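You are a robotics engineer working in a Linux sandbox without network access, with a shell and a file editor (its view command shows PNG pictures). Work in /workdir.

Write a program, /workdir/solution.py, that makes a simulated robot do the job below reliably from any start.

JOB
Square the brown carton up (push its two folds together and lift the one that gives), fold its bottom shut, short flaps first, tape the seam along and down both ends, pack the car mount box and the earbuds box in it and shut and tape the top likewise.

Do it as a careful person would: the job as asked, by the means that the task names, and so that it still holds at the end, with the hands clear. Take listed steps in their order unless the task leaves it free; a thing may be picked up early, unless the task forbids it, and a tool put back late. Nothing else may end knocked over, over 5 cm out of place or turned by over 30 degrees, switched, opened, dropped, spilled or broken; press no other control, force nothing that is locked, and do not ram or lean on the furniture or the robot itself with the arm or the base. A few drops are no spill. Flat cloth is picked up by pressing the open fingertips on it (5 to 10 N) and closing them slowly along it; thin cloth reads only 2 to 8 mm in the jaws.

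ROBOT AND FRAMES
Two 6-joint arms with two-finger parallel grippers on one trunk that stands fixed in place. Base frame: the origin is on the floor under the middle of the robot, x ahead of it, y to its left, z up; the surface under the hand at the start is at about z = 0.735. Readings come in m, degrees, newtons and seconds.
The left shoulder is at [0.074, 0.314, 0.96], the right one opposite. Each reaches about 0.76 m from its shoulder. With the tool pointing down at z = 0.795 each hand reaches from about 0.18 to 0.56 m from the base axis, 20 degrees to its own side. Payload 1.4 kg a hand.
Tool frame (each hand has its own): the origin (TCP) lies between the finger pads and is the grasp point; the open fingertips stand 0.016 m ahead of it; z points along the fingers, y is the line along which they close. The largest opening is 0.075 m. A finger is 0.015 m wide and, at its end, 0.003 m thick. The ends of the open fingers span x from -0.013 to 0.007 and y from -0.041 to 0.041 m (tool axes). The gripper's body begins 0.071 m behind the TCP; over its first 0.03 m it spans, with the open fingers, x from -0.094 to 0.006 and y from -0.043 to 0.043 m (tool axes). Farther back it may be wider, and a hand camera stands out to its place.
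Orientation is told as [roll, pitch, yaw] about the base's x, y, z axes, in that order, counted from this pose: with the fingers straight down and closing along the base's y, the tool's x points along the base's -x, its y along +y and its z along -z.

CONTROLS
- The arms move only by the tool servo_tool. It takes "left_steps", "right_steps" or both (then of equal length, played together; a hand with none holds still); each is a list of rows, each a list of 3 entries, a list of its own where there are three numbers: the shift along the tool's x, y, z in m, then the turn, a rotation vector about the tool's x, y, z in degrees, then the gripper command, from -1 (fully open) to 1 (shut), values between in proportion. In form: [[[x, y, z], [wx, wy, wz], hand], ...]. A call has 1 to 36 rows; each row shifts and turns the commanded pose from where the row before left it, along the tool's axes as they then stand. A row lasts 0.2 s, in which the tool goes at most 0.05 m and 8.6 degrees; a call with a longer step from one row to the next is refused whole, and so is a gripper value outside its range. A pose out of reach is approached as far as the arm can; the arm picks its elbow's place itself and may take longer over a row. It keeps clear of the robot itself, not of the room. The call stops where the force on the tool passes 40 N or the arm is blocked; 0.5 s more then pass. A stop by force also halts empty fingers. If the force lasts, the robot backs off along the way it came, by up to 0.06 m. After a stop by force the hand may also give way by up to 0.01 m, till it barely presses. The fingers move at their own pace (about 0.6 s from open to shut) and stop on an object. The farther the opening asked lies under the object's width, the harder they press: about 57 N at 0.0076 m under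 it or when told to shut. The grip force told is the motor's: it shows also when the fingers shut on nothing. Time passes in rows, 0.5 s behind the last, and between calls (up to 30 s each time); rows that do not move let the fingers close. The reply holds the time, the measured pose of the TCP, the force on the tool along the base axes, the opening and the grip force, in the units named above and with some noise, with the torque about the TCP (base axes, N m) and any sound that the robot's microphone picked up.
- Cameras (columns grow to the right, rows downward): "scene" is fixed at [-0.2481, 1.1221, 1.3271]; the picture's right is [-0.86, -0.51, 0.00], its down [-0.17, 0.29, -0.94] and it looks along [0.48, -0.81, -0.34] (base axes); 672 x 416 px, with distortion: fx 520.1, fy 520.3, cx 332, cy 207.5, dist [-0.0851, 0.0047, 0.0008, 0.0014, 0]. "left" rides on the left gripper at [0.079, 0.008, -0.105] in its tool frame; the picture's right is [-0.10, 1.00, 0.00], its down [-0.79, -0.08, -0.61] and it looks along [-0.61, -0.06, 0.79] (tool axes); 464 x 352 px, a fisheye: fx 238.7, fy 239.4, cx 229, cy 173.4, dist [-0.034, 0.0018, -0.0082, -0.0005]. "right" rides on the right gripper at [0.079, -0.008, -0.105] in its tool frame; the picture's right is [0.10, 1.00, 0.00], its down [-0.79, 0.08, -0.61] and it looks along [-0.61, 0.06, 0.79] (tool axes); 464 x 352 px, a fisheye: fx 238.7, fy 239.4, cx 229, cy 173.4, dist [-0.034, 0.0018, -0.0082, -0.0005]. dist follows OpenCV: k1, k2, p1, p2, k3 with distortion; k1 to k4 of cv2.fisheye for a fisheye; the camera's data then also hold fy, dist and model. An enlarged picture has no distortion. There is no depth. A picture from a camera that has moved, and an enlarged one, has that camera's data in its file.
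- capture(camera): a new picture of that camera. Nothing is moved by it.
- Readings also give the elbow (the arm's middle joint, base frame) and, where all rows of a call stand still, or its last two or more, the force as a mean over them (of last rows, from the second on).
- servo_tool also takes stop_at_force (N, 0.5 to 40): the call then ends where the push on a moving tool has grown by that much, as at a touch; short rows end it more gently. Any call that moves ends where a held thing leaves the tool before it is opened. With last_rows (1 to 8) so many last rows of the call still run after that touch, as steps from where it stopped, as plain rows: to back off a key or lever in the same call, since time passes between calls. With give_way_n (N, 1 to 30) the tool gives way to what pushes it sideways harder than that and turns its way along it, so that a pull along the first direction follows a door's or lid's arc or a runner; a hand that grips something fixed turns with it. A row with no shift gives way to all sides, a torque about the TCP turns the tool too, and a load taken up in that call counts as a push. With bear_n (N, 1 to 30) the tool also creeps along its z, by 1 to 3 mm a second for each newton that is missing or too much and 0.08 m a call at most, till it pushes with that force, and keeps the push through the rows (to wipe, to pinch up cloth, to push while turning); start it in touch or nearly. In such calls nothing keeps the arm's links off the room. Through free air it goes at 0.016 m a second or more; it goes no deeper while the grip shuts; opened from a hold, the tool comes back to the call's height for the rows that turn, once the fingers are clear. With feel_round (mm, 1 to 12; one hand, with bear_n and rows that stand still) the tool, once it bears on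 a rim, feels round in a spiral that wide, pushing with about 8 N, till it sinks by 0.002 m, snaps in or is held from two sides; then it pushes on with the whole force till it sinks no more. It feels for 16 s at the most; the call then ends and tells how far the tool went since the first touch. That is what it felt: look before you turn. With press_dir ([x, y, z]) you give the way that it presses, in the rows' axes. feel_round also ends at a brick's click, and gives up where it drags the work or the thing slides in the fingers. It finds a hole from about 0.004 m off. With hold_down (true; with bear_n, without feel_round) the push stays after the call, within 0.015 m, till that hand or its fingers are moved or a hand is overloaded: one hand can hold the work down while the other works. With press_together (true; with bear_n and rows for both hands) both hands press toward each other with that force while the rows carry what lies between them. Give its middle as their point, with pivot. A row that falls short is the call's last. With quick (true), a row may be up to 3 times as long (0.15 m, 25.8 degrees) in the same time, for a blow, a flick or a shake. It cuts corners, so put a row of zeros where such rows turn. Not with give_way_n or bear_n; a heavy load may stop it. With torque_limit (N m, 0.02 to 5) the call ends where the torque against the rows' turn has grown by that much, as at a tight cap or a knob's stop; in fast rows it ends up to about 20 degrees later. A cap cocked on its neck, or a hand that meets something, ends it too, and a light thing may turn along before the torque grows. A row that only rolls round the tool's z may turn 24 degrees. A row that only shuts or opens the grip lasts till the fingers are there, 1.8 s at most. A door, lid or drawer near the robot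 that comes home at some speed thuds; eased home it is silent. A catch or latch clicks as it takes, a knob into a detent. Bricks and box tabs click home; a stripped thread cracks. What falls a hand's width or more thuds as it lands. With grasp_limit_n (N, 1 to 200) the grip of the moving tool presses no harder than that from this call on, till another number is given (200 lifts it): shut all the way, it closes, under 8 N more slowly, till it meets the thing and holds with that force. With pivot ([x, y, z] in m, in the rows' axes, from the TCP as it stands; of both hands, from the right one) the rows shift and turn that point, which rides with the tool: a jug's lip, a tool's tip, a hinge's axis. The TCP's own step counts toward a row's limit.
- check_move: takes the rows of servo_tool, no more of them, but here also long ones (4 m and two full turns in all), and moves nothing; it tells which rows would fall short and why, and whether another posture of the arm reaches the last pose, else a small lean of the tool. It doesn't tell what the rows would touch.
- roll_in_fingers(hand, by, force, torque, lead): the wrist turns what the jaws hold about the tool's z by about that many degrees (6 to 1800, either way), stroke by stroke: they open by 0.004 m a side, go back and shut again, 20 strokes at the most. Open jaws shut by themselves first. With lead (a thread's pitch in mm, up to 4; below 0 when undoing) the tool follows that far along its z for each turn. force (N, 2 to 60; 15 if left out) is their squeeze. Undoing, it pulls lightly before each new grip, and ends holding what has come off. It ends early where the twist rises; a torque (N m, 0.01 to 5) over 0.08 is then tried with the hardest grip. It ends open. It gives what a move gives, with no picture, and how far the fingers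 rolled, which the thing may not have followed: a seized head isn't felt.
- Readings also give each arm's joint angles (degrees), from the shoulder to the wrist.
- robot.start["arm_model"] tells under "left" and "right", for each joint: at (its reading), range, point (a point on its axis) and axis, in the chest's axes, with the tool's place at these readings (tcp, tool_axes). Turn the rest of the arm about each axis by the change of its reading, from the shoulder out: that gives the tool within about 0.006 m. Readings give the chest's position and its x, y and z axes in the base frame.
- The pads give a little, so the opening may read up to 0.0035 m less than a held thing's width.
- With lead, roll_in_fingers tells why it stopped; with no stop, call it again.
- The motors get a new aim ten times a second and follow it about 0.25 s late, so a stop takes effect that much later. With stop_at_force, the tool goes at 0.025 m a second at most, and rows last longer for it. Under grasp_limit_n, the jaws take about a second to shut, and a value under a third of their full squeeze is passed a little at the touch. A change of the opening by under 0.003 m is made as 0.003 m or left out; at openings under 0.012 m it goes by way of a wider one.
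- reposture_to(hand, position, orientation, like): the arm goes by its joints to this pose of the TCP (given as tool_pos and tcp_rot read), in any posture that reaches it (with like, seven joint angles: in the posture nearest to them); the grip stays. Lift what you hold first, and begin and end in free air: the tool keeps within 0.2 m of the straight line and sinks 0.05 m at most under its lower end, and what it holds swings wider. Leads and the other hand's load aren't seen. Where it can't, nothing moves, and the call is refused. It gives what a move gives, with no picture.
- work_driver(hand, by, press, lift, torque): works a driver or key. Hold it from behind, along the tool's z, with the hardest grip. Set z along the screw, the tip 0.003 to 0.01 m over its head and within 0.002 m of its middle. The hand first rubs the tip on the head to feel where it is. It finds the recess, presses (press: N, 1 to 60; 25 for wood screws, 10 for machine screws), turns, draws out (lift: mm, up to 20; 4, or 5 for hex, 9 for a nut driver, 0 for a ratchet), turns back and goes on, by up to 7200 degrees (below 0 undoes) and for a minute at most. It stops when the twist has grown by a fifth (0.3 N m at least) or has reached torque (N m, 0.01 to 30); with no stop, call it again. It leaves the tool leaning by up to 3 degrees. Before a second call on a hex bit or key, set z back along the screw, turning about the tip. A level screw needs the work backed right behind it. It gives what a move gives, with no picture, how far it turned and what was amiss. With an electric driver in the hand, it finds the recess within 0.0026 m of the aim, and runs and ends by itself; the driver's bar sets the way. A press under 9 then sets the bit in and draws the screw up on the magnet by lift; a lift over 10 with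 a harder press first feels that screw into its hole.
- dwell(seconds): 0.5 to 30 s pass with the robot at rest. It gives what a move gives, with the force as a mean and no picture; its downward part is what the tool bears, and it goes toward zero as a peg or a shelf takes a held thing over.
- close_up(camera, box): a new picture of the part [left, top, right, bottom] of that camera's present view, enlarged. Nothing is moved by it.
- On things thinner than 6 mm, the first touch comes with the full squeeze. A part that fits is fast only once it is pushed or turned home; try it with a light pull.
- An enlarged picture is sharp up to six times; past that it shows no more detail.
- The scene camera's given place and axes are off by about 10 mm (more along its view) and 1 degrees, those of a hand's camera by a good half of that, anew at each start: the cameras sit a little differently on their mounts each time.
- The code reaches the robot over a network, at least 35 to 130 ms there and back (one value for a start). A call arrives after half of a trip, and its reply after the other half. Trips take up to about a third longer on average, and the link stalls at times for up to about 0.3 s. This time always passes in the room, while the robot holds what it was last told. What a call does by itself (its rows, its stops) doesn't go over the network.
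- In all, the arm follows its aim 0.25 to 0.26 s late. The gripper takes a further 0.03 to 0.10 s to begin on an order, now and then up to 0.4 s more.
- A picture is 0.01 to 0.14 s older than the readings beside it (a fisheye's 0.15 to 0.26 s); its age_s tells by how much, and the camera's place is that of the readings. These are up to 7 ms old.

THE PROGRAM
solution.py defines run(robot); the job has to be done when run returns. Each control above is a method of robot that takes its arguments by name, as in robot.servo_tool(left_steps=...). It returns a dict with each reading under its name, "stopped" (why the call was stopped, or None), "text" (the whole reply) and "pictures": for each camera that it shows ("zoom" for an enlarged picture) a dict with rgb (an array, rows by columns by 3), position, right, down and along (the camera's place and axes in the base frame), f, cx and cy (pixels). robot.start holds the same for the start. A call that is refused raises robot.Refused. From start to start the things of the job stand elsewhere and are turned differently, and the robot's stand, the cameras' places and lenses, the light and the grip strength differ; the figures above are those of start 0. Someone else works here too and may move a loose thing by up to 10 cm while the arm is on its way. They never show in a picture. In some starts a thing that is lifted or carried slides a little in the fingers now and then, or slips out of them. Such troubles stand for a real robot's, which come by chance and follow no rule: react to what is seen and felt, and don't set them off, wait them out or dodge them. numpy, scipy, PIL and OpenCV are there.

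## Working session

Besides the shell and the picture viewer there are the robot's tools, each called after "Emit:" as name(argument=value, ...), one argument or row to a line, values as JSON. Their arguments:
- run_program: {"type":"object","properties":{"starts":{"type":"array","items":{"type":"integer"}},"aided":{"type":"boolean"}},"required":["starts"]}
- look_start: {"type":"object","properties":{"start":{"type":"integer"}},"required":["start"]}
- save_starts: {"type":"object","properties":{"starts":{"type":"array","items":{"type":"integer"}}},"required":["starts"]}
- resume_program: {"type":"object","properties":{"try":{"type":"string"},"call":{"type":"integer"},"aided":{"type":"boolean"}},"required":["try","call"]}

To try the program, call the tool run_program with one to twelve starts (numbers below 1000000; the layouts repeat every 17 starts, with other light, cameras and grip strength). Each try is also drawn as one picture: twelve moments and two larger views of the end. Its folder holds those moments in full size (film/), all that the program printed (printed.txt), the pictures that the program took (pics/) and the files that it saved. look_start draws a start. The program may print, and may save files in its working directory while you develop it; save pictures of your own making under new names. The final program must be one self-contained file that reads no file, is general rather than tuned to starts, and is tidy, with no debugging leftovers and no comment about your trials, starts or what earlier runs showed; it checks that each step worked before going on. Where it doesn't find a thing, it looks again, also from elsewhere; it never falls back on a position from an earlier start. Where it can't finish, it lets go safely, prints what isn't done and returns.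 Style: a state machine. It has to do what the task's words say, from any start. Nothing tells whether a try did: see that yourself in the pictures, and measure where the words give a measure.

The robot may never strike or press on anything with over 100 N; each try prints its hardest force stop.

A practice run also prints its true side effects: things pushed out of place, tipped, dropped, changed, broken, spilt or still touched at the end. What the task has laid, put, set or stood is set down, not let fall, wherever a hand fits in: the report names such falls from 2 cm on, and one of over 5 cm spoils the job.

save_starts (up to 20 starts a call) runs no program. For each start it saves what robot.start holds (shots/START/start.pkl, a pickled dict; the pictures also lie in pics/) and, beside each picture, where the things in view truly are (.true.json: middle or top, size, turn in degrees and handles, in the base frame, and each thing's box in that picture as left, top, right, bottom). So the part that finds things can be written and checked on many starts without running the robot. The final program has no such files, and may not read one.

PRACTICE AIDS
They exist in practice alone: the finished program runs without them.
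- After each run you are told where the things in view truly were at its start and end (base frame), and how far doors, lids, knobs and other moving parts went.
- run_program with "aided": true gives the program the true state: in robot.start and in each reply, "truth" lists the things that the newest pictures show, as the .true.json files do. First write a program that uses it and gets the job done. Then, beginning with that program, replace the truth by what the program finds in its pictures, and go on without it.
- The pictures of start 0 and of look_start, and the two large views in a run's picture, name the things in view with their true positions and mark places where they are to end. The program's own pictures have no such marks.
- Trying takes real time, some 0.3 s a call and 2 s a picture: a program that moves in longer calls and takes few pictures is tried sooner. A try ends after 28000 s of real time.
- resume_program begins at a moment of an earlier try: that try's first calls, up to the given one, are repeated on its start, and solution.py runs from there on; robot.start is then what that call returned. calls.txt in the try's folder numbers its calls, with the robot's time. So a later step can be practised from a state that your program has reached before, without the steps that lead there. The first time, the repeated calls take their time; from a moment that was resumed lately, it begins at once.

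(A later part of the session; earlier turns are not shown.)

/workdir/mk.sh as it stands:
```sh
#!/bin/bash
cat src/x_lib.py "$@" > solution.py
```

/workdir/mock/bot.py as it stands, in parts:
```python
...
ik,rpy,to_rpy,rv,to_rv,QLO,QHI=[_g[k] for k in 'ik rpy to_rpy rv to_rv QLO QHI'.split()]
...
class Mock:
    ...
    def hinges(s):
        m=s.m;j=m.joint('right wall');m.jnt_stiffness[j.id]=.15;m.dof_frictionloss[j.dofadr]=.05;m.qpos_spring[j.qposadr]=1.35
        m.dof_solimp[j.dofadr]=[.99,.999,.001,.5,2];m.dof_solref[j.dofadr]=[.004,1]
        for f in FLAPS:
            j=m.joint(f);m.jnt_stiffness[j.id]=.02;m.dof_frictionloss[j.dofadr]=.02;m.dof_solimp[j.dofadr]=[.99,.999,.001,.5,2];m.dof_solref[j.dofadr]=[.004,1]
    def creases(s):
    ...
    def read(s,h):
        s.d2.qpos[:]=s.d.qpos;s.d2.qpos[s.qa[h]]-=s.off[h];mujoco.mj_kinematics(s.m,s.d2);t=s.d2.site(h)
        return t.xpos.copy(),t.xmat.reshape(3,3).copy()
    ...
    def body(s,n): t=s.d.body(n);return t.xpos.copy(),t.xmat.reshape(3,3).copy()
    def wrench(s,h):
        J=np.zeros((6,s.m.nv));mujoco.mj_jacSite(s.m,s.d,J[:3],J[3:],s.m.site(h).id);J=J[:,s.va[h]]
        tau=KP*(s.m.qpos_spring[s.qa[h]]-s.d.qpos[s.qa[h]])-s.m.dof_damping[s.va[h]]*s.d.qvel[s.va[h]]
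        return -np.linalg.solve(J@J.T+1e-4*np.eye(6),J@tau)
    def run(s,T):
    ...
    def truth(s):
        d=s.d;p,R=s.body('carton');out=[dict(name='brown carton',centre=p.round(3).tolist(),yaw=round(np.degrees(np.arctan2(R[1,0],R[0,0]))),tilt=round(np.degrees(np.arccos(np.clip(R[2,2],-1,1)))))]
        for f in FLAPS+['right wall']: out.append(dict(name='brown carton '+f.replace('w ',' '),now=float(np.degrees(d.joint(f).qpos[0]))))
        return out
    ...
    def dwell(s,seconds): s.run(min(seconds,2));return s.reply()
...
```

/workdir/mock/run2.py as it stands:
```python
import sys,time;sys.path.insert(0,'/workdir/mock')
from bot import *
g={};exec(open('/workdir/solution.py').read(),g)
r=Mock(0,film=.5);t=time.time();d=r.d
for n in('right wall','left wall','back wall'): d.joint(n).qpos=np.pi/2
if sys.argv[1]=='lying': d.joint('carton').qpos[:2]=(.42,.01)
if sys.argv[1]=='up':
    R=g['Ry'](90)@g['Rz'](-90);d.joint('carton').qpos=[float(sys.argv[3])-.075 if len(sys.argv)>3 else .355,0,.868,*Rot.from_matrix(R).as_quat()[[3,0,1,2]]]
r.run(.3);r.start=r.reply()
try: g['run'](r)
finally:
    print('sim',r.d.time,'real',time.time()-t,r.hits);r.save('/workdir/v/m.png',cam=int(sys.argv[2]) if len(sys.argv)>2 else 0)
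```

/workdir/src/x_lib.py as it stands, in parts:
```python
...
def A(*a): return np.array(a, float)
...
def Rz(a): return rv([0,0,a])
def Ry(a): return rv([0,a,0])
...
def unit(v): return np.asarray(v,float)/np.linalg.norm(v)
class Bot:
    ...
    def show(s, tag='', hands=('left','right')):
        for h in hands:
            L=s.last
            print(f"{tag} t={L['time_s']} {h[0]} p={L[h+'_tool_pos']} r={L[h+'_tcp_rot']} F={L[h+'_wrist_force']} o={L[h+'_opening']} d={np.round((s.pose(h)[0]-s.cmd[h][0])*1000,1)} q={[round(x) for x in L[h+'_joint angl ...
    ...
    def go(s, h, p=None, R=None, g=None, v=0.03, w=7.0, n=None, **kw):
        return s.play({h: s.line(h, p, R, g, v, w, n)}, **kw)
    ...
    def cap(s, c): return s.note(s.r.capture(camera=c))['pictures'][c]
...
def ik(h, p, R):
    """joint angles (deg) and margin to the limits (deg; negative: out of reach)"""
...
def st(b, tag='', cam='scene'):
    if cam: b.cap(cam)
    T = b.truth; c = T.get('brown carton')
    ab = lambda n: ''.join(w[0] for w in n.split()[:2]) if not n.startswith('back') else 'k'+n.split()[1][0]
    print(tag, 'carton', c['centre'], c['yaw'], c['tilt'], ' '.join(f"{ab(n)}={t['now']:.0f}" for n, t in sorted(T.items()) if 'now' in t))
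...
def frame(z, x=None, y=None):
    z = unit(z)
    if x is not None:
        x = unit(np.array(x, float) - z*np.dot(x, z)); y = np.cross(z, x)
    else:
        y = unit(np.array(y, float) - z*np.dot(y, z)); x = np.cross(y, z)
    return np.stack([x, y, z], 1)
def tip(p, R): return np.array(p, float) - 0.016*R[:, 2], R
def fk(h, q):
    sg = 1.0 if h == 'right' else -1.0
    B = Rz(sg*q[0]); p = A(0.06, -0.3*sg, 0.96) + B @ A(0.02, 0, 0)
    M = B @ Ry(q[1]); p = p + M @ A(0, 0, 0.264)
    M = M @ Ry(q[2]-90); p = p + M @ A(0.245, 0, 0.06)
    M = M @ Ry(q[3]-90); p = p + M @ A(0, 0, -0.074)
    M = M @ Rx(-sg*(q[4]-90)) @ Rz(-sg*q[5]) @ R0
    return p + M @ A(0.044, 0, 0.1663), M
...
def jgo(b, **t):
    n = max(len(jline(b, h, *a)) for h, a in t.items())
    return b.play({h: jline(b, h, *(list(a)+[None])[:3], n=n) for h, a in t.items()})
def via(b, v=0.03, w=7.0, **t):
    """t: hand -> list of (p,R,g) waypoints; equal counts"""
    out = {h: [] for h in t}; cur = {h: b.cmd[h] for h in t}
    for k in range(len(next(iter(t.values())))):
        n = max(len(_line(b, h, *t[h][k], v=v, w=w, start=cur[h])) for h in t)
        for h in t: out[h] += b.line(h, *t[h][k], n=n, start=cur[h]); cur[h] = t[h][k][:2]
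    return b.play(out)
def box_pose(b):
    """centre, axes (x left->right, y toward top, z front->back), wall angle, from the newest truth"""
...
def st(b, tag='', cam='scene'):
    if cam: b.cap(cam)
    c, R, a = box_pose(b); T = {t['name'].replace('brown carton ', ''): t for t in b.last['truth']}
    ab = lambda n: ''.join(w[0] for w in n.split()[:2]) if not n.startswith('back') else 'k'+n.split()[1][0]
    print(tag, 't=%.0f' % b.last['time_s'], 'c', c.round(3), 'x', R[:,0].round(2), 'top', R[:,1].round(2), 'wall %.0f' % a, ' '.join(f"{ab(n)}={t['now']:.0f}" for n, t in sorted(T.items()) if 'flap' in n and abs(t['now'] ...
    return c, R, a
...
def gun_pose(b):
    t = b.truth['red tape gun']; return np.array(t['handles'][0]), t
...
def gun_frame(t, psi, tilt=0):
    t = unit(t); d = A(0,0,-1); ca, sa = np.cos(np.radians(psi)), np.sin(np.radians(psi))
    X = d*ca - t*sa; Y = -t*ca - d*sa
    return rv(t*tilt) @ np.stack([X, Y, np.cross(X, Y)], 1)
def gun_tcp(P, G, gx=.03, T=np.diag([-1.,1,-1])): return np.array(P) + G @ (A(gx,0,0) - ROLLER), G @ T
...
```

```bash
cd /workdir
cat > src/e14.py <<'E'
S=(('left',1),('right',-1)); UP=A(0,0,1); T2=np.diag([1.,-1,-1])
def lean(u,sg,be,pit=0):
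    w=np.cross(u,UP); return rv(u*-pit)@frame(-sg*u*np.sin(np.radians(be))-UP*np.cos(np.radians(be)),x=sg*u)
def shortP(c,u,sg,ang,r=.045,d=.004,be=25):
    t=np.radians(ang); n=u*sg
    return (*tip(c+n*.112+UP*.047+n*(-r*np.sin(t)+d*np.cos(t))+UP*(r*np.cos(t)+d*np.sin(t)),lean(u,sg,be,8)),1)
def longP(c,u,sg,ang,y,r=.05,d=.006,be=45):
    t=np.radians(ang); n=np.cross(u,UP)*-sg
    return (*tip(c+n*.0765+UP*.051+u*sg*y+n*(-r*np.sin(t)+d*np.cos(t))+UP*(r*np.cos(t)+d*np.sin(t)),lean(u,sg,be,5 if sg<0 else 0)),1)
def up(P,dz): return (P[0]+UP*dz,*P[1:])
def run(robot):
    b = Bot(robot); c,R,a=st(b,'s0'); u=unit(-R[:,0]*[1,1,0])
    jgo(b,**{h:up(shortP(c,u,sg,10,be=40),.02) for h,sg in S})
    via(b,v=.015,**{h:[shortP(c,u,sg,x,d=d,be=be) for x,d,be in ((45,.004,35),(70,-.005,30),(100,-.012,25),(135,-.025,22))] for h,sg in S}); b.show(); st(b,'push')
    robot.dwell(seconds=10)
    via(b,**{h:[shortP(c,u,sg,x,d=d,be=be) for x,d,be in ((100,.01,25),(70,.03,30),(50,.08,40))] for h,sg in S}); c,R,a=st(b,'rel'); u=unit(-R[:,0]*[1,1,0])
    via(b,**{h:[up(longP(c,u,sg,0,.07,d=.02),.06),up(longP(c,u,sg,0,.01,d=.035),.05),longP(c,u,sg,0,.01,d=.035)] for h,sg in S}); b.show(); st(b,'beside')
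    via(b,v=.012,**{h:[longP(c,u,sg,x,y,d=d) for x,y,d in ((20,.01,.006),(45,.025,0),(70,.045,-.006),(90,.05,-.02))] for h,sg in S}); b.show(); st(b,'long')
    robot.dwell(seconds=10)
    via(b,**{h:[longP(c,u,sg,x,y,d=d) for x,y,d in ((70,.05,.01),(60,.08,.07))] for h,sg in S}); c,R,a=st(b,'rel'); u=unit(-R[:,0]*[1,1,0])
    P=lambda dz:(*tip(c+u*.05+UP*(.053+dz),lean(u,1,40)),-.2)
    jgo(b,right=(A(.36,-.35,1.0),rpy(0,-15,10),-1))
    via(b,v=.015,left=[P(.06),P(-.025)]); b.show('',['left']); st(b,'held')
    c,t=A(.39,-.47,.77),dict(yaw=10)
    Rg=Rz(t['yaw']); p=c+Rg@A(.03,0,0); R=rpy(0,0,t['yaw'])
    via(b,right=[(p+A(0,0,.09),R,-1)])
    via(b,v=.015,right=[(p+A(0,0,-.006),R,-1)])
    b.go('right',g=1,n=5)
    p2=A(.385,-.505,.77); R=rpy(0,-2,62)
    via(b,v=.02,right=[(p+A(0,0,.05),rpy(0,0,t['yaw']),1),(p2+A(0,0,.05),R,1),(p2+A(0,0,0),R,1)])
    b.go('right',g=-1,n=4); b.go('right',p2+A(0,0,.09)); b.cap('right')
    c,t=gun_pose(b) if type(robot).__name__!='Mock' else (robot.body('gun')[0],dict(yaw=62))
    Rg=Rz(t['yaw']); p=c+Rg@A(.03,0,0); R=rpy(0,0,t['yaw']-180)
    jgo(b,right=(p+A(0,0,.09),R,-1))
    via(b,v=.015,right=[(p+A(0,0,-.006),R,-1)])
    b.go('right',g=1,n=5)
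    via(b,v=.02,right=[(p+A(0,0,.24),Ry(-20)@R,1)])
    c,R,a=box_pose(b)
    jgo(b,right=(*gun_tcp(c+A(0,-.18,.05),gun_frame(A(0,1,0),10,0),T=T2),1)); b.show('gun',['right']); st(b,'ready'); print(b.truth.get('red tape gun'))
E
./mk.sh src/e14.py; python3 mock/run2.py up 0 .43 | cut -c1-170
```

```text
s0 t=1 c [0.43  0.002 0.867] x [ 0.01 -1.    0.  ] top [ 0. -0. -1.] wall 90 rb=-4 rt=-4
 t=6.8 l p=[0.4317, 0.0909, 0.8951] r=[10.8, -24.4, -94.8] F=[2.1, -4.1, 6.1] o=0 d=[  4.3 -14.5  15.9] q=[28, 22, 0, 98, 39, 72, -62] 
 t=6.8 r p=[0.4323, -0.0877, 0.8951] r=[-10.8, -24.4, 95.5] F=[2.0, 4.1, 6.1] o=0 d=[ 3.7 14.6 15.9] q=[28, 23, 0, 98, 40, 72, -62] 
push t=7 c [0.432 0.002 0.867] x [ 0.01 -1.    0.  ] top [ 0. -0. -1.] wall 90 kt=2 ft=-2 lb=151 rb=151 rt=-4
rel t=11 c [0.431 0.001 0.867] x [ 0.01 -1.   -0.  ] top [ 0.  0. -1.] wall 90 kt=3 ft=-3 lb=63 rb=63 rt=-3
!! reach right [ 0.527 -0.079  1.039] [ -7.0532 -44.7824  95.4101] [ 16.  55.  14.  91.  48. -68.] -16.4
!! reach right [ 0.542 -0.019  1.029] [ -7.0532 -44.7824  95.4101] [ 22.  58.  14.  84.  51. -61.] -29.7
!! reach right [ 0.542 -0.019  0.979] [ -7.0532 -44.7824  95.4101] [ 22.  58.  25.  73.  51. -61.] -1.1
MOCK: reach t=12.1 right [ 16.  55.  14.  91.  48. -68.] -16.3
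MOCK: reach t=12.3 right [ 19.  56.  14.  88.  49. -66.] -20.1
STOPPED the force on the tool passed its limit
 t=12.9 l p=[0.3347, 0.0729, 1.0365] r=[-0.6, -44.5, -89.0] F=[-2.0, -2.5, -1.1] o=0 d=[0. 0. 0.] q=[27, 2, 0, 95, 58, 52, -53] the force on the tool passed its limit
 t=12.9 r p=[0.5326, -0.0715, 1.0346] r=[-10.3, -44.5, 97.3] F=[49.2, 10.2, 31.9] o=0 d=[0. 0. 0.] q=[17, 54, 0, 18, 85, 50, -67] the force on the tool passed its limit
beside t=13 c [0.431 0.001 0.867] x [ 0.01 -1.   -0.  ] top [ 0.  0. -1.] wall 90 kt=3 ft=-3 lb=63 rb=63 rt=-3
STOPPED the force on the tool passed its limit
 t=13.8 l p=[0.3349, 0.073, 1.0365] r=[-0.6, -44.5, -89.0] F=[-0.0, -0.0, -0.0] o=0 d=[0. 0. 0.] q=[27, 2, 0, 95, 58, 52, -53] the force on the tool passed its limit
 t=13.8 r p=[0.5324, -0.072, 1.0345] r=[-10.2, -44.5, 97.2] F=[-22.2, -3.7, -14.7] o=0 d=[0. 0. 0.] q=[17, 53, 0, 19, 85, 50, -67] the force on the tool passed its limit
long t=14 c [0.431 0.001 0.867] x [ 0.01 -1.   -0.  ] top [ 0.  0. -1.] wall 90 kt=3 ft=-3 lb=63 rb=63 rt=-3
STOPPED the force on the tool passed its limit
rel t=17 c [0.431 0.001 0.867] x [ 0.01 -1.   -0.  ] top [ 0.  0. -1.] wall 90 kt=3 ft=-3 lb=63 rb=63 rt=-3
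STOPPED the force on the tool passed its limit
 t=20.9 l p=[0.428, 0.0573, 0.9179] r=[0.2, -40.7, -90.1] F=[1.2, -1.5, 5.0] o=0.045 d=[-2.5 -4.4 10.7] q=[24, 25, 0, 91, 44, 54, -59] 
held t=21 c [0.431 0.001 0.867] x [ 0.01 -1.   -0.  ] top [-0.  0. -1.] wall 90 kt=3 ft=-3 lb=103 rb=63 rt=-3
STOPPED the force on the tool passed its limit
STOPPED the force on the tool passed its limit
!! reach right [ 0.53  -0.073  1.031] [ -8.8 -44.4  95.9] [ 17.  52.  22.  84.  50. -67.] -3.5
MOCK: reach t=23.3 right [ 17.  52.  22.  84.  50. -67.] -4.0
MOCK: reach t=23.5 right [ 17.  52.  22.  84.  50. -67.] -4.0
MOCK: reach t=23.7 right [ 17.  52.  22.  84.  50. -67.] -4.0
MOCK: reach t=23.9 right [ 17.  52.  22.  84.  50. -67.] -4.0
MOCK: reach t=24.1 right [ 17.  52.  22.  84.  50. -67.] -4.0
STOPPED the force on the tool passed its limit
!! reach right [ 0.53  -0.073  1.029] [ -8.4 -44.3  95.6] [ 17.  52.  23.  84.  50. -67.] -2.9
MOCK: reach t=26.3 right [ 17.  52.  22.  84.  50. -67.] -3.7
MOCK: reach t=26.5 right [ 17.  52.  22.  84.  50. -67.] -3.7
MOCK: reach t=26.7 right [ 17.  52.  22.  84.  50. -67.] -3.7
MOCK: reach t=26.9 right [ 17.  52.  22.  84.  50. -67.] -3.7
!! reach right [ 0.385 -0.505  0.86 ] [ -8.4 -44.3  95.6] [ -43.   49.   70.   93.   56. -145.] -27.2
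STOPPED the force on the tool passed its limit
STOPPED the force on the tool passed its limit
STOPPED the force on the tool passed its limit
!! reach right [ 0.528 -0.073  1.028] [ -7.1 -44.4  94.1] [ 17.  52.  23.  83.  50. -66.] -2.3
MOCK: reach t=30.7 right [ 17.  52.  23.  84.  50. -66.] -2.6
MOCK: reach t=30.9 right [ 17.  52.  23.  84.  50. -66.] -2.6
MOCK: reach t=31.1 right [ 17.  52.  23.  84.  50. -66.] -2.6
MOCK: reach t=31.3 right [ 17.  52.  23.  84.  50. -66.] -2.6
MOCK: reach t=31.5 right [ 17.  52.  23.  84.  50. -66.] -2.6
STOPPED the force on the tool passed its limit
STOPPED the force on the tool passed its limit
gun t=33.6 r p=[0.5269, -0.0739, 1.0271] r=[-8.1, -44.0, 96.3] F=[0.5, 0.1, 0.3] o=0 d=[0. 0. 0.] q=[17, 52, 0, 23, 84, 50, -68] the force on the tool passed its limit
ready t=34 c [0.432 0.001 0.867] x [ 0. -1. -0.] top [ 0.  0. -1.] wall 90 kt=3 ft=-4 lb=103 rb=63 rt=-4
None
sim 33.74999999999528 real 1.909914255142212 {}
```

View /workdir/v/m.png

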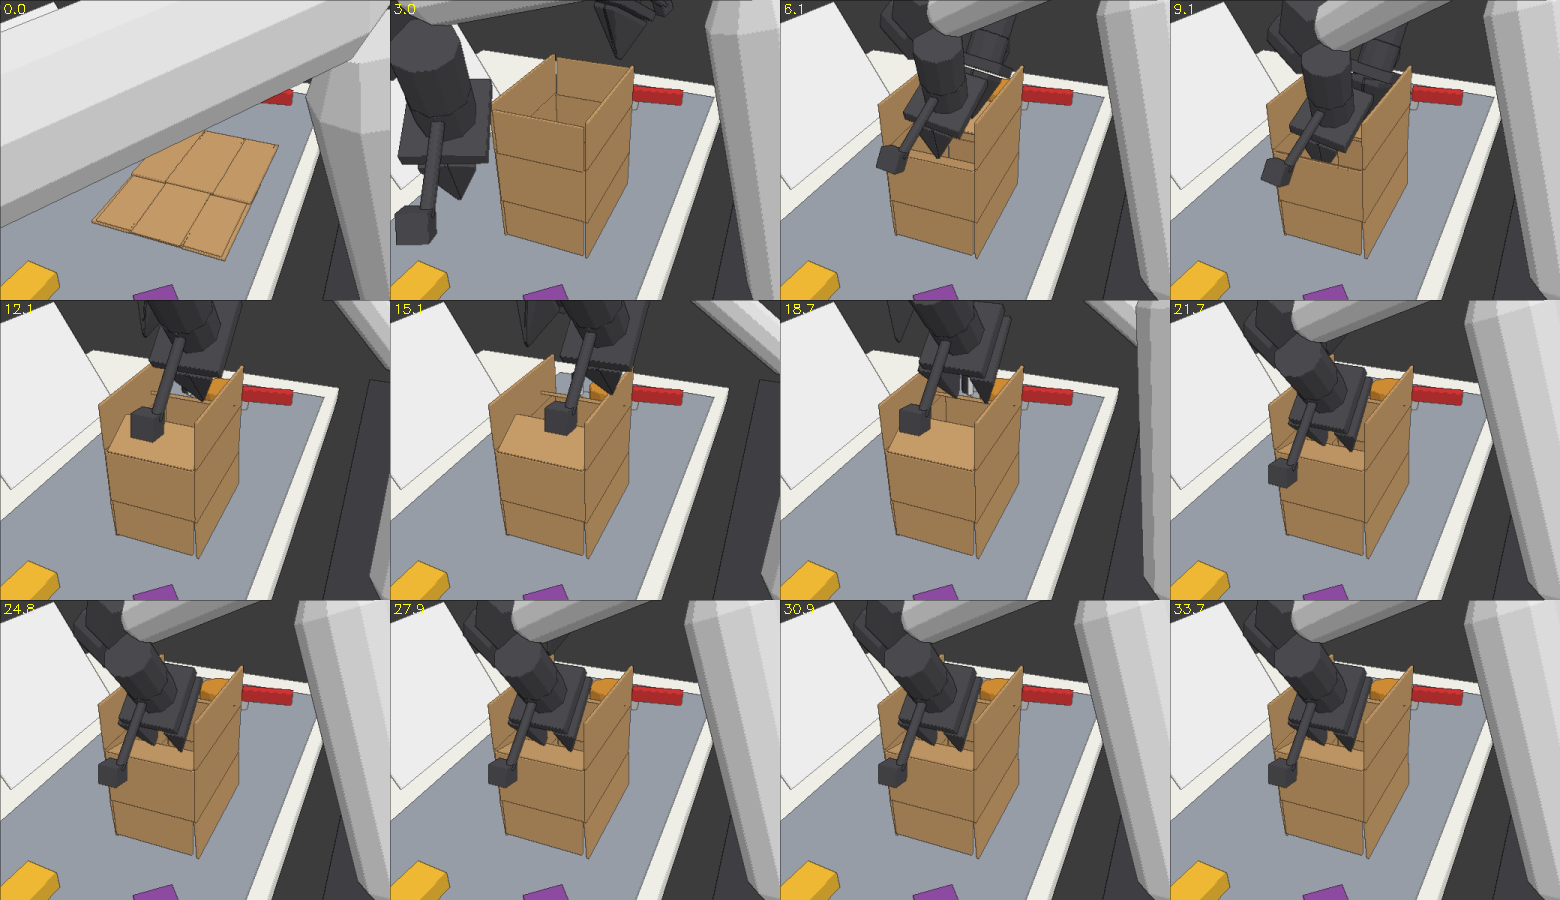

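```bash
cd /workdir; sed -i 's/J@J.T+1e-4\*np.eye(6)/J@J.T+1e-3*np.eye(6)/' mock/bot.py; python3 - <<'E'
s=open('src/e14.py').read()
s=s.replace("lean(u,sg,be,5 if sg<0 else 0)","lean(u,sg,be,max(5,20-ang*.2) if sg<0 else 0)")
s=s.replace("[up(longP(c,u,sg,0,.07,d=.02),.06),up(longP(c,u,sg,0,.01,d=.035),.05),longP(c,u,sg,0,.01,d=.035)]","[up(longP(c,u,sg,0,.16,d=-.05),.02),longP(c,u,sg,0,.16,d=.04),longP(c,u,sg,0,.01,d=.035)]")
s=s.replace("(135,-.025,22)","(135,-.02,22)")
open('src/e14.py','w').write(s)
E
./mk.sh src/e14.py; sed -i "s/m.jnt_stiffness\[j.id\]=.02;m.dof_frictionloss\[j.dofadr\]=.02/m.jnt_stiffness[j.id]=.02;m.dof_frictionloss[j.dofadr]=.03/" mock/bot.py; python3 mock/run2.py up 0 .43 | cut -c1-170
```

```text
s0 t=1 c [0.43  0.002 0.867] x [ 0.01 -1.    0.  ] top [ 0. -0. -1.] wall 90 rb=-3 rt=-3
 t=6.8 l p=[0.4314, 0.0861, 0.8976] r=[10.9, -24.6, -95.0] F=[1.0, -3.9, 5.0] o=0 d=[  4.  -15.7  14.9] q=[28, 22, 0, 98, 40, 72, -61] 
 t=6.8 r p=[0.4314, -0.0828, 0.8974] r=[-10.7, -24.6, 95.7] F=[0.8, 3.9, 5.0] o=0 d=[ 2.8 16.  14.7] q=[28, 23, 0, 97, 40, 72, -62] 
push t=7 c [0.431 0.002 0.867] x [ 0.01 -1.   -0.  ] top [ 0.  0. -1.] wall 90 kt=2 ft=-1 lb=143 rb=144 rt=-3
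rel t=11 c [0.431 0.002 0.867] x [ 0.01 -1.    0.  ] top [-0. -0. -1.] wall 90 kt=2 ft=-2 lb=92 rb=92 rt=-3
 t=14.3 l p=[0.3168, 0.028, 0.9794] r=[-0.8, -45.0, -88.9] F=[-4.8, 5.9, -2.4] o=0 d=[-2.6  5.4  0.1] q=[36, 2, 0, 109, 39, 55, -44] 
 t=14.3 r p=[0.5366, -0.0242, 0.9802] r=[-26.7, -41.9, 109.0] F=[-9.2, -5.5, -3.0] o=0 d=[-2.3 -6.1  1.6] q=[24, 35, 0, 68, 40, 56, -63] 
beside t=14 c [0.431 0.002 0.867] x [ 0.01 -1.    0.  ] top [-0. -0. -1.] wall 90 kt=2 ft=-2 lb=92 rb=92 rt=-3
 t=17.7 l p=[0.4103, 0.051, 0.9357] r=[4.4, -48.2, -93.7] F=[1.7, -2.1, 8.9] o=0 d=[  6.2 -12.3  26.4] q=[24, 18, 0, 101, 34, 48, -57] 
 t=17.7 r p=[0.4664, -0.0493, 0.9337] r=[-13.0, -46.4, 100.4] F=[2.2, 2.2, 6.9] o=0 d=[ 9.2  9.5 24.4] q=[22, 26, 0, 91, 35, 50, -62] 
long t=18 c [0.439 0.005 0.867] x [-0.07 -1.   -0.  ] top [-0.  0. -1.] wall 79 kb=90 kt=8 fb=88 ft=-5 lb=91 rb=91 rt=-4
rel t=22 c [0.435 0.007 0.867] x [-0.07 -1.   -0.  ] top [-0.  0. -1.] wall 79 kb=90 kt=8 fb=87 ft=-3 lb=91 rb=91 rt=-4
 t=27.7 l p=[0.4561, 0.0668, 0.9351] r=[6.2, -41.5, -97.2] F=[6.8, 0.8, 10.3] o=0.0449 d=[16.7 -0.2 28.1] q=[22, 28, 0, 84, 48, 52, -66] 
held t=28 c [0.455 0.005 0.863] x [-0.06 -1.   -0.  ] top [-0.02  0.   -1.  ] wall 79 kb=90 kt=22 fb=88 ft=-17 lb=91 rb=91 rt=-8
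gun t=60.0 r p=[0.4613, -0.1771, 1.0801] r=[-66.4, -77.0, 67.0] F=[7.6, 0.7, -0.7] o=0.0249 d=[  0.7  -1.9 -28.1] q=[29, -14, 0, 134, -24, 119, -9] 
ready t=60 c [0.461 0.005 0.862] x [-0.07 -1.    0.  ] top [ 0.01 -0.   -1.  ] wall 79 kb=90 kt=22 fb=88 ft=-25 lb=92 rb=90 rt=-8
None
sim 60.100000000027485 real 3.9731929302215576 {}
```

Emit:
resume_program(
  try="023_start0",
  call=75,
  aided=true,
)

```text
start 0: the program ran to its end; ended at 205 s after 30 calls; force stops 0; side effects: tape gun is still touched; picture: runs/024_start0/film.png
truly, at the start (base frame, m): brown carton middle [0.435, -0.01, 0.743], turned -90.0 degrees; car mount box middle [0.335, 0.272, 0.765], turned -138.0 degrees; brown carton inside top [0.39, -0.01, 0.819], turned -90.0 degrees; earbuds box middle [0.555, 0.281, 0.757], turned 176.0 degrees; red tape gun middle [0.479, -0.436, 0.77], turned 10.0 degrees; brown carton right bottom flap middle [0.35, -0.196, 0.745], turned to -0.0 degrees (shut 90.0, open 0.0); brown carton back bottom flap middle [0.346, -0.16, 0.752], turned to 0.0 degrees (shut 90.0, open 0.0); short pink lead middle [0.519, 0.688, 0.737]; brown carton back wall middle [0.435, -0.16, 0.752], turned to 178.0 degrees (shut 90.0, open 0.0); short blue lead middle [0.519, 0.773, 0.737]; narrow pink plug middle [0.602, 0.669, 0.739], turned -90.0 degrees; brown carton back top flap middle [0.524, -0.16, 0.752], turned to 0.0 degrees (shut 90.0, open 0.0); wide pink plug middle [0.601, 0.709, 0.739], turned -90.0 degrees; short white lead middle [0.519, 0.858, 0.737]; narrow blue plug middle [0.602, 0.754, 0.739], turned -90.0 degrees; wide blue plug middle [0.601, 0.794, 0.739], turned -90.0 degrees
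truly, at the end (base frame, m): brown carton middle [0.358, 0.066, 0.867], turned -121.0 degrees; car mount box middle [0.335, 0.273, 0.765], turned -138.0 degrees; brown carton inside top [0.424, 0.027, 0.912], turned -121.0 degrees; earbuds box middle [0.555, 0.281, 0.757], turned 176.0 degrees; brown carton front bottom flap middle [0.359, 0.066, 0.956], turned to 1.3 degrees (shut 90.0, open 0.0); brown carton left bottom flap middle [0.46, 0.09, 0.923], turned to 76.7 degrees (shut 90.0, open 0.0); red tape gun middle [0.399, -0.186, 1.038], turned -92.0 degrees; brown carton back bottom flap middle [0.486, -0.016, 0.956], turned to 1.4 degrees (shut 90.0, open 0.0); brown carton left wall middle [0.48, 0.121, 0.867], turned to 87.9 degrees (shut 90.0, open 0.0); brown carton right bottom flap middle [0.384, -0.042, 0.931], turned to 64.2 degrees (shut 90.0, open 0.0); brown carton back wall middle [0.487, -0.016, 0.867], turned to 92.1 degrees (shut 90.0, open 0.0); brown carton right wall middle [0.365, -0.071, 0.867], turned to 87.9 degrees (shut 90.0, open 0.0); brown carton left top flap middle [0.48, 0.121, 0.783], turned to -0.0 degrees (shut 90.0, open 0.0); brown carton front top flap middle [0.357, 0.067, 0.779], turned to -0.6 degrees (shut 90.0, open 0.0); brown carton back top flap middle [0.487, -0.016, 0.779], turned to 1.0 degrees (shut 90.0, open 0.0); packing board middle [0.485, -0.085, 0.738], turned -90.0 degrees
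truly, parts that move: brown carton right bottom flap turns from 90 (shut) to 0 (open) degrees: -0 at the start, -0 to 108.3 on the way, 64.2 at the end; brown carton back bottom flap turns from 90 (shut) to 0 (open) degrees: 0 at the start, -12.8 to 11.1 on the way, 1.4 at the end; brown carton back wall turns from 90 (shut) to 0 (open) degrees: 178 at the start, 45 to 178 on the way, 92.1 at the end; brown carton back top flap turns from 90 (shut) to 0 (open) degrees: 0 at the start, 0 to 13.3 on the way, 1 at the end; brown carton left wall turns from 90 (shut) to 0 (open) degrees: 84.1 at the start, 79.2 to 135 on the way, 87.9 at the end; brown carton left top flap turns from 90 (shut) to 0 (open) degrees: -0 at the start, -0 to -0 on the way, -0 at the end; brown carton left bottom flap turns from 90 (shut) to 0 (open) degrees: -0 at the start, -0 to 128.3 on the way, 76.7 at the end; brown carton right wall turns from 90 (shut) to 0 (open) degrees: 84.1 at the start, 79.2 to 135 on the way, 87.9 at the end
s0 t=130 c [0.429 0.026 0.867] x [-0.01 -1.    0.  ] top [ 0. -0. -1.] wall 87 kb=-2 kt=2 fb=-2 ft=2 lb=42 rb=42
 t=136.5 l p=[0.4336, 0.104, 0.9068] r=[12.8, -26.6, -97.8] F=[1.5, -3.5, 3.6] o=0.0 d=[  5.7 -21.8  23.7] q=[25, 19, 0, 100, 39, 69, -66] 
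 t=136.5 r p=[0.4367, -0.057, 0.9111] r=[-13.8, -26.6, 96.5] F=[2.4, 2.6, 5.0] o=0.0 d=[10.7 17.8 28. ] q=[31, 23, 0, 95, 38, 73, -58] 
push t=136 c [0.431 0.025 0.867] x [-0.01 -1.    0.  ] top [-0. -0. -1.] wall 87 kb=-2 kt=4 fb=-2 ft=1 lb=126 rb=106
rel t=149 c [0.43  0.026 0.867] x [-0.01 -1.   -0.  ] top [-0.  0. -1.] wall 88 kb=-1 kt=2 fb=-1 ft=1 lb=77 rb=64
 t=152.4 l p=[0.3094, 0.0536, 0.9803] r=[-1.0, -45.3, -90.5] F=[-4.6, 1.8, -1.0] o=0.0 d=[-9.3  5.2  0.7] q=[32, -1, 0, 112, 42, 52, -49] 
 t=152.4 r p=[0.5303, -0.0023, 0.9858] r=[-28.2, -42.2, 109.8] F=[-1.3, -0.7, -0.5] o=0.0 d=[-7.2 -6.4  6.8] q=[26, 34, 0, 69, 37, 58, -60] 
beside t=152 c [0.43  0.026 0.867] x [-0.01 -1.   -0.  ] top [-0.  0. -1.] wall 88 kb=-1 kt=2 fb=-1 ft=1 lb=77 rb=64
 t=156.0 l p=[0.3746, 0.0503, 0.9778] r=[-2.8, -57.4, -93.2] F=[-8.1, 1.4, 21.1] o=0.0 d=[-29.4 -37.5  68.2] q=[22, 13, 0, 101, 43, 36, -61] 
 t=156.0 r p=[0.515, -0.0185, 0.9781] r=[-36.2, -46.2, 115.7] F=[7.8, 3.4, 7.7] o=0.0 d=[60.  16.8 68.5] q=[24, 25, 0, 89, 20, 53, -60] 
long t=156 c [0.44  0.018 0.866] x [-0.19 -0.98 -0.  ] top [ 0. -0. -1.] wall 89 kb=4 kt=13 fb=8 ft=-14 lb=77 rb=64
rel t=168 c [0.423 0.025 0.867] x [-0.51 -0.86 -0.  ] top [-0.  0. -1.] wall 88 kb=1 kt=1 fb=1 lb=77 rb=64
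!! reach left [0.453 0.077 0.993] [   0.      -40.     -120.7362] [  20.   60.   14.  115.   51. -103.] -26.9
 t=173.2 l p=[0.4198, 0.0912, 1.0048] r=[1.5, -42.5, -111.3] F=[-6.3, 1.3, -2.9] o=0.0445 d=[-33.5  14.4  97.2] q=[19, 32, 0, 61, 87, 48, -92] 
held t=173 c [0.423 0.025 0.867] x [-0.51 -0.86 -0.  ] top [-0.  0. -1.] wall 88 kb=1 kt=1 fb=1 lb=77 rb=64
gun t=204.8 r p=[0.4187, -0.1581, 1.0846] r=[-67.7, -77.2, 69.1] F=[1.6, 0.2, -1.5] o=0.0218 d=[ -3.8  -3.2 -29.2] q=[37, -20, 0, 138, -21, 126, -8] 
ready t=205 c [0.423 0.025 0.867] x [-0.51 -0.86 -0.  ] top [-0.  0. -1.] wall 88 kb=1 kt=1 fb=1 lb=77 rb=64
{'name': 'red tape gun', 'centre': [0.399, -0.186, 1.038], 'size': [0.307, 0.125, 0.058], 'yaw': -92.0, 'tilt': 90, 'foot_top_z': [0.876, 1.201], 'handles': [[0.4, -0.152, 1.127]]}
```

```bash
cd /workdir
python3 - <<'E'
s=open('src/e14.py').read()
s=s.replace("""[shortP(c,u,sg,x,d=d,be=be) for x,d,be in ((45,.004,35),(70,-.005,30),(100,-.012,25),(135,-.02,22))] for h,sg in S}); b.show(); st(b,'push')
    robot.dwell(seconds=10)""","""[shortP(c,u,sg,x,r=r,d=d,be=be) for x,r,d,be in ((45,.045,.004,35),(70,.05,-.005,30),(100,.055,-.012,22),(135,.06,-.025,14),(165,.06,-.035,8))] for h,sg in S}); b.show(); st(b,'push')
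    robot.dwell(seconds=10)
    via(b,**{h:[shortP(c,u,sg,150,r=.055,d=0,be=12)] for h,sg in S})""")
s=s.replace("""c,R,a=st(b,'rel'); u=unit(-R[:,0]*[1,1,0])
    via(b,**{h:[up(""","""c,R,a=st(b,'rel'); u=unit(-R[:,0]*[1,1,0])
    if min(t['now'] for t in b.last['truth'] if t['name'] in ('brown carton left bottom flap','brown carton right bottom flap'))<84: return
    via(b,**{h:[up(""")
s=s.replace("st(b,'long')\n","st(b,'long')\n    if min(t['now'] for t in b.last['truth'] if t['name'] in ('brown carton front bottom flap','brown carton back bottom flap'))<60: return\n")
open('src/e14.py','w').write(s)
E
./mk.sh src/e14.py; python3 mock/run2.py up 0 .43 | cut -c1-170 | (head -5; tail -1)
```

```text
s0 t=1 c [0.43  0.002 0.867] x [ 0.01 -1.    0.  ] top [ 0. -0. -1.] wall 90 rb=-3 rt=-3
 t=7.8 l p=[0.4392, 0.0929, 0.8831] r=[12.2, -15.4, -94.7] F=[5.1, -10.6, 7.0] o=0 d=[ 12.1 -41.1  20.4] q=[31, 26, 0, 95, 41, 82, -61] 
 t=7.8 r p=[0.4391, -0.0884, 0.8831] r=[-12.1, -15.6, 95.5] F=[4.9, 10.9, 7.1] o=0 d=[10.5 42.6 20.4] q=[31, 27, 0, 94, 41, 82, -62] 
push t=8 c [0.44  0.002 0.867] x [ 0.01 -1.   -0.  ] top [ 0.  0. -1.] wall 90 kt=3 ft=-8 lb=161 rb=161 rt=-3
rel t=13 c [0.427 0.002 0.867] x [ 0. -1. -0.] top [ 0.  0. -1.] wall 89 kt=-1 lb=92 rb=92 rt=-3
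```

Emit:
resume_program(
  try="023_start0",
  call=75,
  aided=true,
)

```text
start 0: the program ran to its end; ended at 158 s after 12 calls; force stops 0; side effects: carton front bottom is still touched; carton back bottom is still touched; picture: runs/025_start0/film.png
truly, at the start (base frame, m): brown carton middle [0.435, -0.01, 0.743], turned -90.0 degrees; car mount box middle [0.335, 0.272, 0.765], turned -138.0 degrees; brown carton inside top [0.39, -0.01, 0.819], turned -90.0 degrees; earbuds box middle [0.555, 0.281, 0.757], turned 176.0 degrees; red tape gun middle [0.479, -0.436, 0.77], turned 10.0 degrees; brown carton right bottom flap middle [0.35, -0.196, 0.745], turned to -0.0 degrees (shut 90.0, open 0.0); brown carton back bottom flap middle [0.346, -0.16, 0.752], turned to 0.0 degrees (shut 90.0, open 0.0); short pink lead middle [0.519, 0.688, 0.737]; brown carton back wall middle [0.435, -0.16, 0.752], turned to 178.0 degrees (shut 90.0, open 0.0); short blue lead middle [0.519, 0.773, 0.737]; narrow pink plug middle [0.602, 0.669, 0.739], turned -90.0 degrees; brown carton back top flap middle [0.524, -0.16, 0.752], turned to 0.0 degrees (shut 90.0, open 0.0); wide pink plug middle [0.601, 0.709, 0.739], turned -90.0 degrees; short white lead middle [0.519, 0.858, 0.737]; narrow blue plug middle [0.602, 0.754, 0.739], turned -90.0 degrees; wide blue plug middle [0.601, 0.794, 0.739], turned -90.0 degrees
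truly, at the end (base frame, m): brown carton middle [0.367, 0.041, 0.867], turned -103.0 degrees; car mount box middle [0.335, 0.273, 0.765], turned -138.0 degrees; earbuds box middle [0.555, 0.281, 0.757], turned 176.0 degrees; brown carton back bottom flap middle [0.505, 0.001, 0.954], turned to 15.4 degrees (shut 90.0, open 0.0); brown carton front bottom flap middle [0.379, 0.038, 0.954], turned to 18.8 degrees (shut 90.0, open 0.0); brown carton left bottom flap middle [0.456, 0.092, 0.908], turned to 98.2 degrees (shut 90.0, open 0.0); brown carton right bottom flap middle [0.425, -0.053, 0.909], turned to 96.7 degrees (shut 90.0, open 0.0); brown carton back wall middle [0.514, -0.002, 0.866], turned to 92.6 degrees (shut 90.0, open 0.0); brown carton left wall middle [0.467, 0.128, 0.867], turned to 87.4 degrees (shut 90.0, open 0.0); brown carton right wall middle [0.414, -0.089, 0.867], turned to 87.4 degrees (shut 90.0, open 0.0); brown carton front top flap middle [0.362, 0.042, 0.778], turned to -6.4 degrees (shut 90.0, open 0.0); brown carton left top flap middle [0.466, 0.128, 0.782], turned to -0.0 degrees (shut 90.0, open 0.0); packing board middle [0.485, -0.085, 0.738], turned -90.0 degrees; carton leaflet middle [0.836, -0.123, 0.868], turned -89.0 degrees
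truly, parts that move: brown carton right bottom flap turns from 90 (shut) to 0 (open) degrees: -0 at the start, -0 to 159.3 on the way, 96.7 at the end; brown carton back bottom flap turns from 90 (shut) to 0 (open) degrees: 0 at the start, -1.5 to 15.4 on the way, 15.4 at the end; brown carton back wall turns from 90 (shut) to 0 (open) degrees: 178 at the start, 92.6 to 178 on the way, 92.6 at the end; brown carton back top flap turns from 90 (shut) to 0 (open) degrees: 0 at the start, 0 to 0 on the way, 0 at the end; brown carton left bottom flap turns from 90 (shut) to 0 (open) degrees: 42.1 at the start, 42.1 to 162 on the way, 98.2 at the end; brown carton right wall turns from 90 (shut) to 0 (open) degrees: 87.2 at the start, 86.2 to 87.4 on the way, 87.4 at the end; brown carton left wall turns from 90 (shut) to 0 (open) degrees: 87.2 at the start, 86.2 to 87.4 on the way, 87.4 at the end; brown carton front bottom flap turns from 90 (shut) to 0 (open) degrees: -1.5 at the start, -1.5 to 18.8 on the way, 18.8 at the end
s0 t=130 c [0.429 0.026 0.867] x [-0.01 -1.   -0.  ] top [-0.  0. -1.] wall 87 kb=-2 fb=-2 ft=2 lb=42 rb=42
 t=137.4 l p=[0.4332, 0.1181, 0.8786] r=[11.1, -15.1, -95.8] F=[1.7, -8.3, 5.5] o=0.0 d=[  5.3 -39.9  15.7] q=[28, 24, 0, 99, 41, 80, -65] 
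 t=137.4 r p=[0.4394, -0.0795, 0.8848] r=[-12.8, -14.3, 93.5] F=[0.0, 4.2, 3.0] o=0.0 d=[13.9 27.5 21.9] q=[33, 28, 0, 92, 42, 84, -58] 
push t=137 c [0.434 0.026 0.868] x [-0. -1.  0.] top [-0. -0. -1.] wall 87 kb=-1 fb=-1 ft=2 lb=162 rb=159
rel t=151 c [0.43  0.029 0.867] x [-0.01 -1.    0.  ] top [-0. -0. -1.] wall 87 kb=-1 fb=-1 ft=2 lb=107 rb=107
 t=154.4 l p=[0.31, 0.0549, 0.9796] r=[-1.2, -45.3, -90.6] F=[-1.8, 3.2, 0.0] o=0.0 d=[-9.2  3.4  0. ] q=[32, -1, 0, 112, 43, 52, -50] 
 t=154.4 r p=[0.5312, 0.002, 0.9851] r=[-28.1, -42.1, 110.0] F=[-7.6, -3.0, -3.0] o=0.0 d=[-6.7 -4.4  6.2] q=[27, 35, 0, 68, 38, 58, -60] 
beside t=154 c [0.43  0.029 0.867] x [-0.01 -1.    0.  ] top [-0. -0. -1.] wall 87 kb=-1 fb=-1 ft=2 lb=107 rb=107
 t=157.8 l p=[0.3837, 0.0753, 0.9445] r=[-3.9, -50.2, -89.6] F=[-3.5, 0.7, 13.6] o=0.0 d=[-21.  -15.3  34.9] q=[21, 15, 0, 102, 44, 42, -63] 
 t=157.8 r p=[0.5037, -0.0162, 0.9743] r=[-32.3, -47.7, 113.4] F=[5.5, 1.5, 9.0] o=0.0 d=[48.4 16.4 64.8] q=[25, 25, 0, 89, 22, 52, -58] 
long t=158 c [0.44  0.02  0.867] x [-0.24 -0.97  0.  ] top [-0.01  0.   -1.  ] wall 87 kb=15 fb=19 ft=-6 lb=98 rb=97
```

```bash
cd /workdir; cat runs/025_start0/calls.txt | tail -13
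cat >> src/x_lib.py <<'E'
STIFF=A(80,80,80,11,11,11)
def bear(h,p,R,F,at=A(0,0,.016),more=()):
    """command under which the tool stands at (p,R) while it pushes with F at the point at (tool axes)"""
    q=ik(h,p,R)[0]; tau=np.zeros(6)
    for f,pt in ((F,at),*more):
        for i in range(6):
            p1,R1=fk(h,q+np.eye(6)[i]*.1); p0,R0_=fk(h,q); tau[i]+=(p1+R1@pt-p0-R0_@pt)@f/np.radians(.1)
    return fk(h,q+np.degrees(tau/STIFF))
E
cat > src/e15.py <<'E'
S=(('left',1),('right',-1)); UP=A(0,0,1); T2=np.diag([1.,-1,-1])
def lean(u,sg,be,pit=0):
    w=np.cross(u,UP); return rv(u*-pit)@frame(-sg*u*np.sin(np.radians(be))-UP*np.cos(np.radians(be)),x=sg*u)
def longP(c,u,sg,ang,y,r=.055,d=.005,be=45,M=0):
    t=np.radians(ang); n=np.cross(u,UP)*-sg; m=n*np.cos(t)+UP*np.sin(t)
    p,R=tip(c+n*.0765+UP*.051+u*sg*y+r*(-n*np.sin(t)+UP*np.cos(t))+d*m,lean(u,sg,be,max(5,20-ang*.2) if sg<0 else 0))
    return (*bear('left' if sg>0 else 'right',p,R,-m*M/r),1)
def flaps(b): return {t['name'].replace('brown carton ',''):t['now'] for t in b.last['truth'] if 'now' in t}
def run(robot):
    b = Bot(robot); c,R,a=st(b,'s0'); u=unit(-R[:,0]*[1,1,0])
    for x,y,M in ((15,.0,.15),(30,.0,.2),(50,.015,.27),(70,.035,.35),(90,.045,.45)):
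        via(b,v=.012,**{h:[longP(c,u,sg,x,y,M=M)] for h,sg in S}); b.show(); st(b,'long%d'%x,None)
    f=flaps(b)
    if min(f.get('front bottom flap',90),f.get('back bottom flap',90))<60: return
    robot.dwell(seconds=10)
    via(b,**{h:[longP(c,u,sg,x,y,d=d) for x,y,d in ((70,.05,.01),(60,.08,.07))] for h,sg in S}); c,R,a=st(b,'rel'); u=unit(-R[:,0]*[1,1,0])
    P=lambda dz,F:(*bear('left',*tip(c+u*.05+UP*(.053+dz),lean(u,1,40)),-UP*F),0.)
    jgo(b,right=(A(.36,-.35,1.0),rpy(0,-15,10),-1))
    via(b,v=.015,left=[P(.07,0),P(.03,2),P(0,10)]); b.show('',['left']); st(b,'held')
    c,t=A(.39,-.47,.77),dict(yaw=10)
    Rg=Rz(t['yaw']); p=c+Rg@A(.03,0,0); R=rpy(0,0,t['yaw'])
    via(b,right=[(p+A(0,0,.09),R,-1)])
    via(b,v=.015,right=[(p+A(0,0,-.006),R,-1)])
    b.go('right',g=1,n=5)
    p2=A(.385,-.505,.77); R=rpy(0,-2,62)
    via(b,v=.02,right=[(p+A(0,0,.05),rpy(0,0,t['yaw']),1),(p2+A(0,0,.05),R,1),(p2+A(0,0,0),R,1)])
    b.go('right',g=-1,n=4); b.go('right',p2+A(0,0,.09)); b.cap('right')
    c,t=gun_pose(b) if type(robot).__name__!='Mock' else (robot.body('gun')[0],dict(yaw=62))
    Rg=Rz(t['yaw']); p=c+Rg@A(.03,0,0); R=rpy(0,0,t['yaw']-180)
    jgo(b,right=(p+A(0,0,.09),R,-1))
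    via(b,v=.015,right=[(p+A(0,0,-.006),R,-1)])
    b.go('right',g=1,n=5)
    via(b,v=.02,right=[(p+A(0,0,.24),Ry(-20)@R,1)])
    c,R,a=box_pose(b)
    jgo(b,right=(*gun_tcp(c+A(0,-.18,.05),gun_frame(A(0,1,0),10,0),T=T2),1)); b.show('gun',['right']); st(b,'ready'); print(b.truth.get('red tape gun'))
E
./mk.sh src/e15.py
```

```text
75 130.3 s capture
76 130.5 s capture
77 133.8 s servo_tool
78 137.4 s servo_tool
79 137.5 s capture
80 148.1 s dwell
81 149.2 s servo_tool
82 151.2 s servo_tool
83 151.3 s capture
84 154.4 s servo_tool
85 154.5 s capture
86 157.8 s servo_tool
87 157.9 s capture
```

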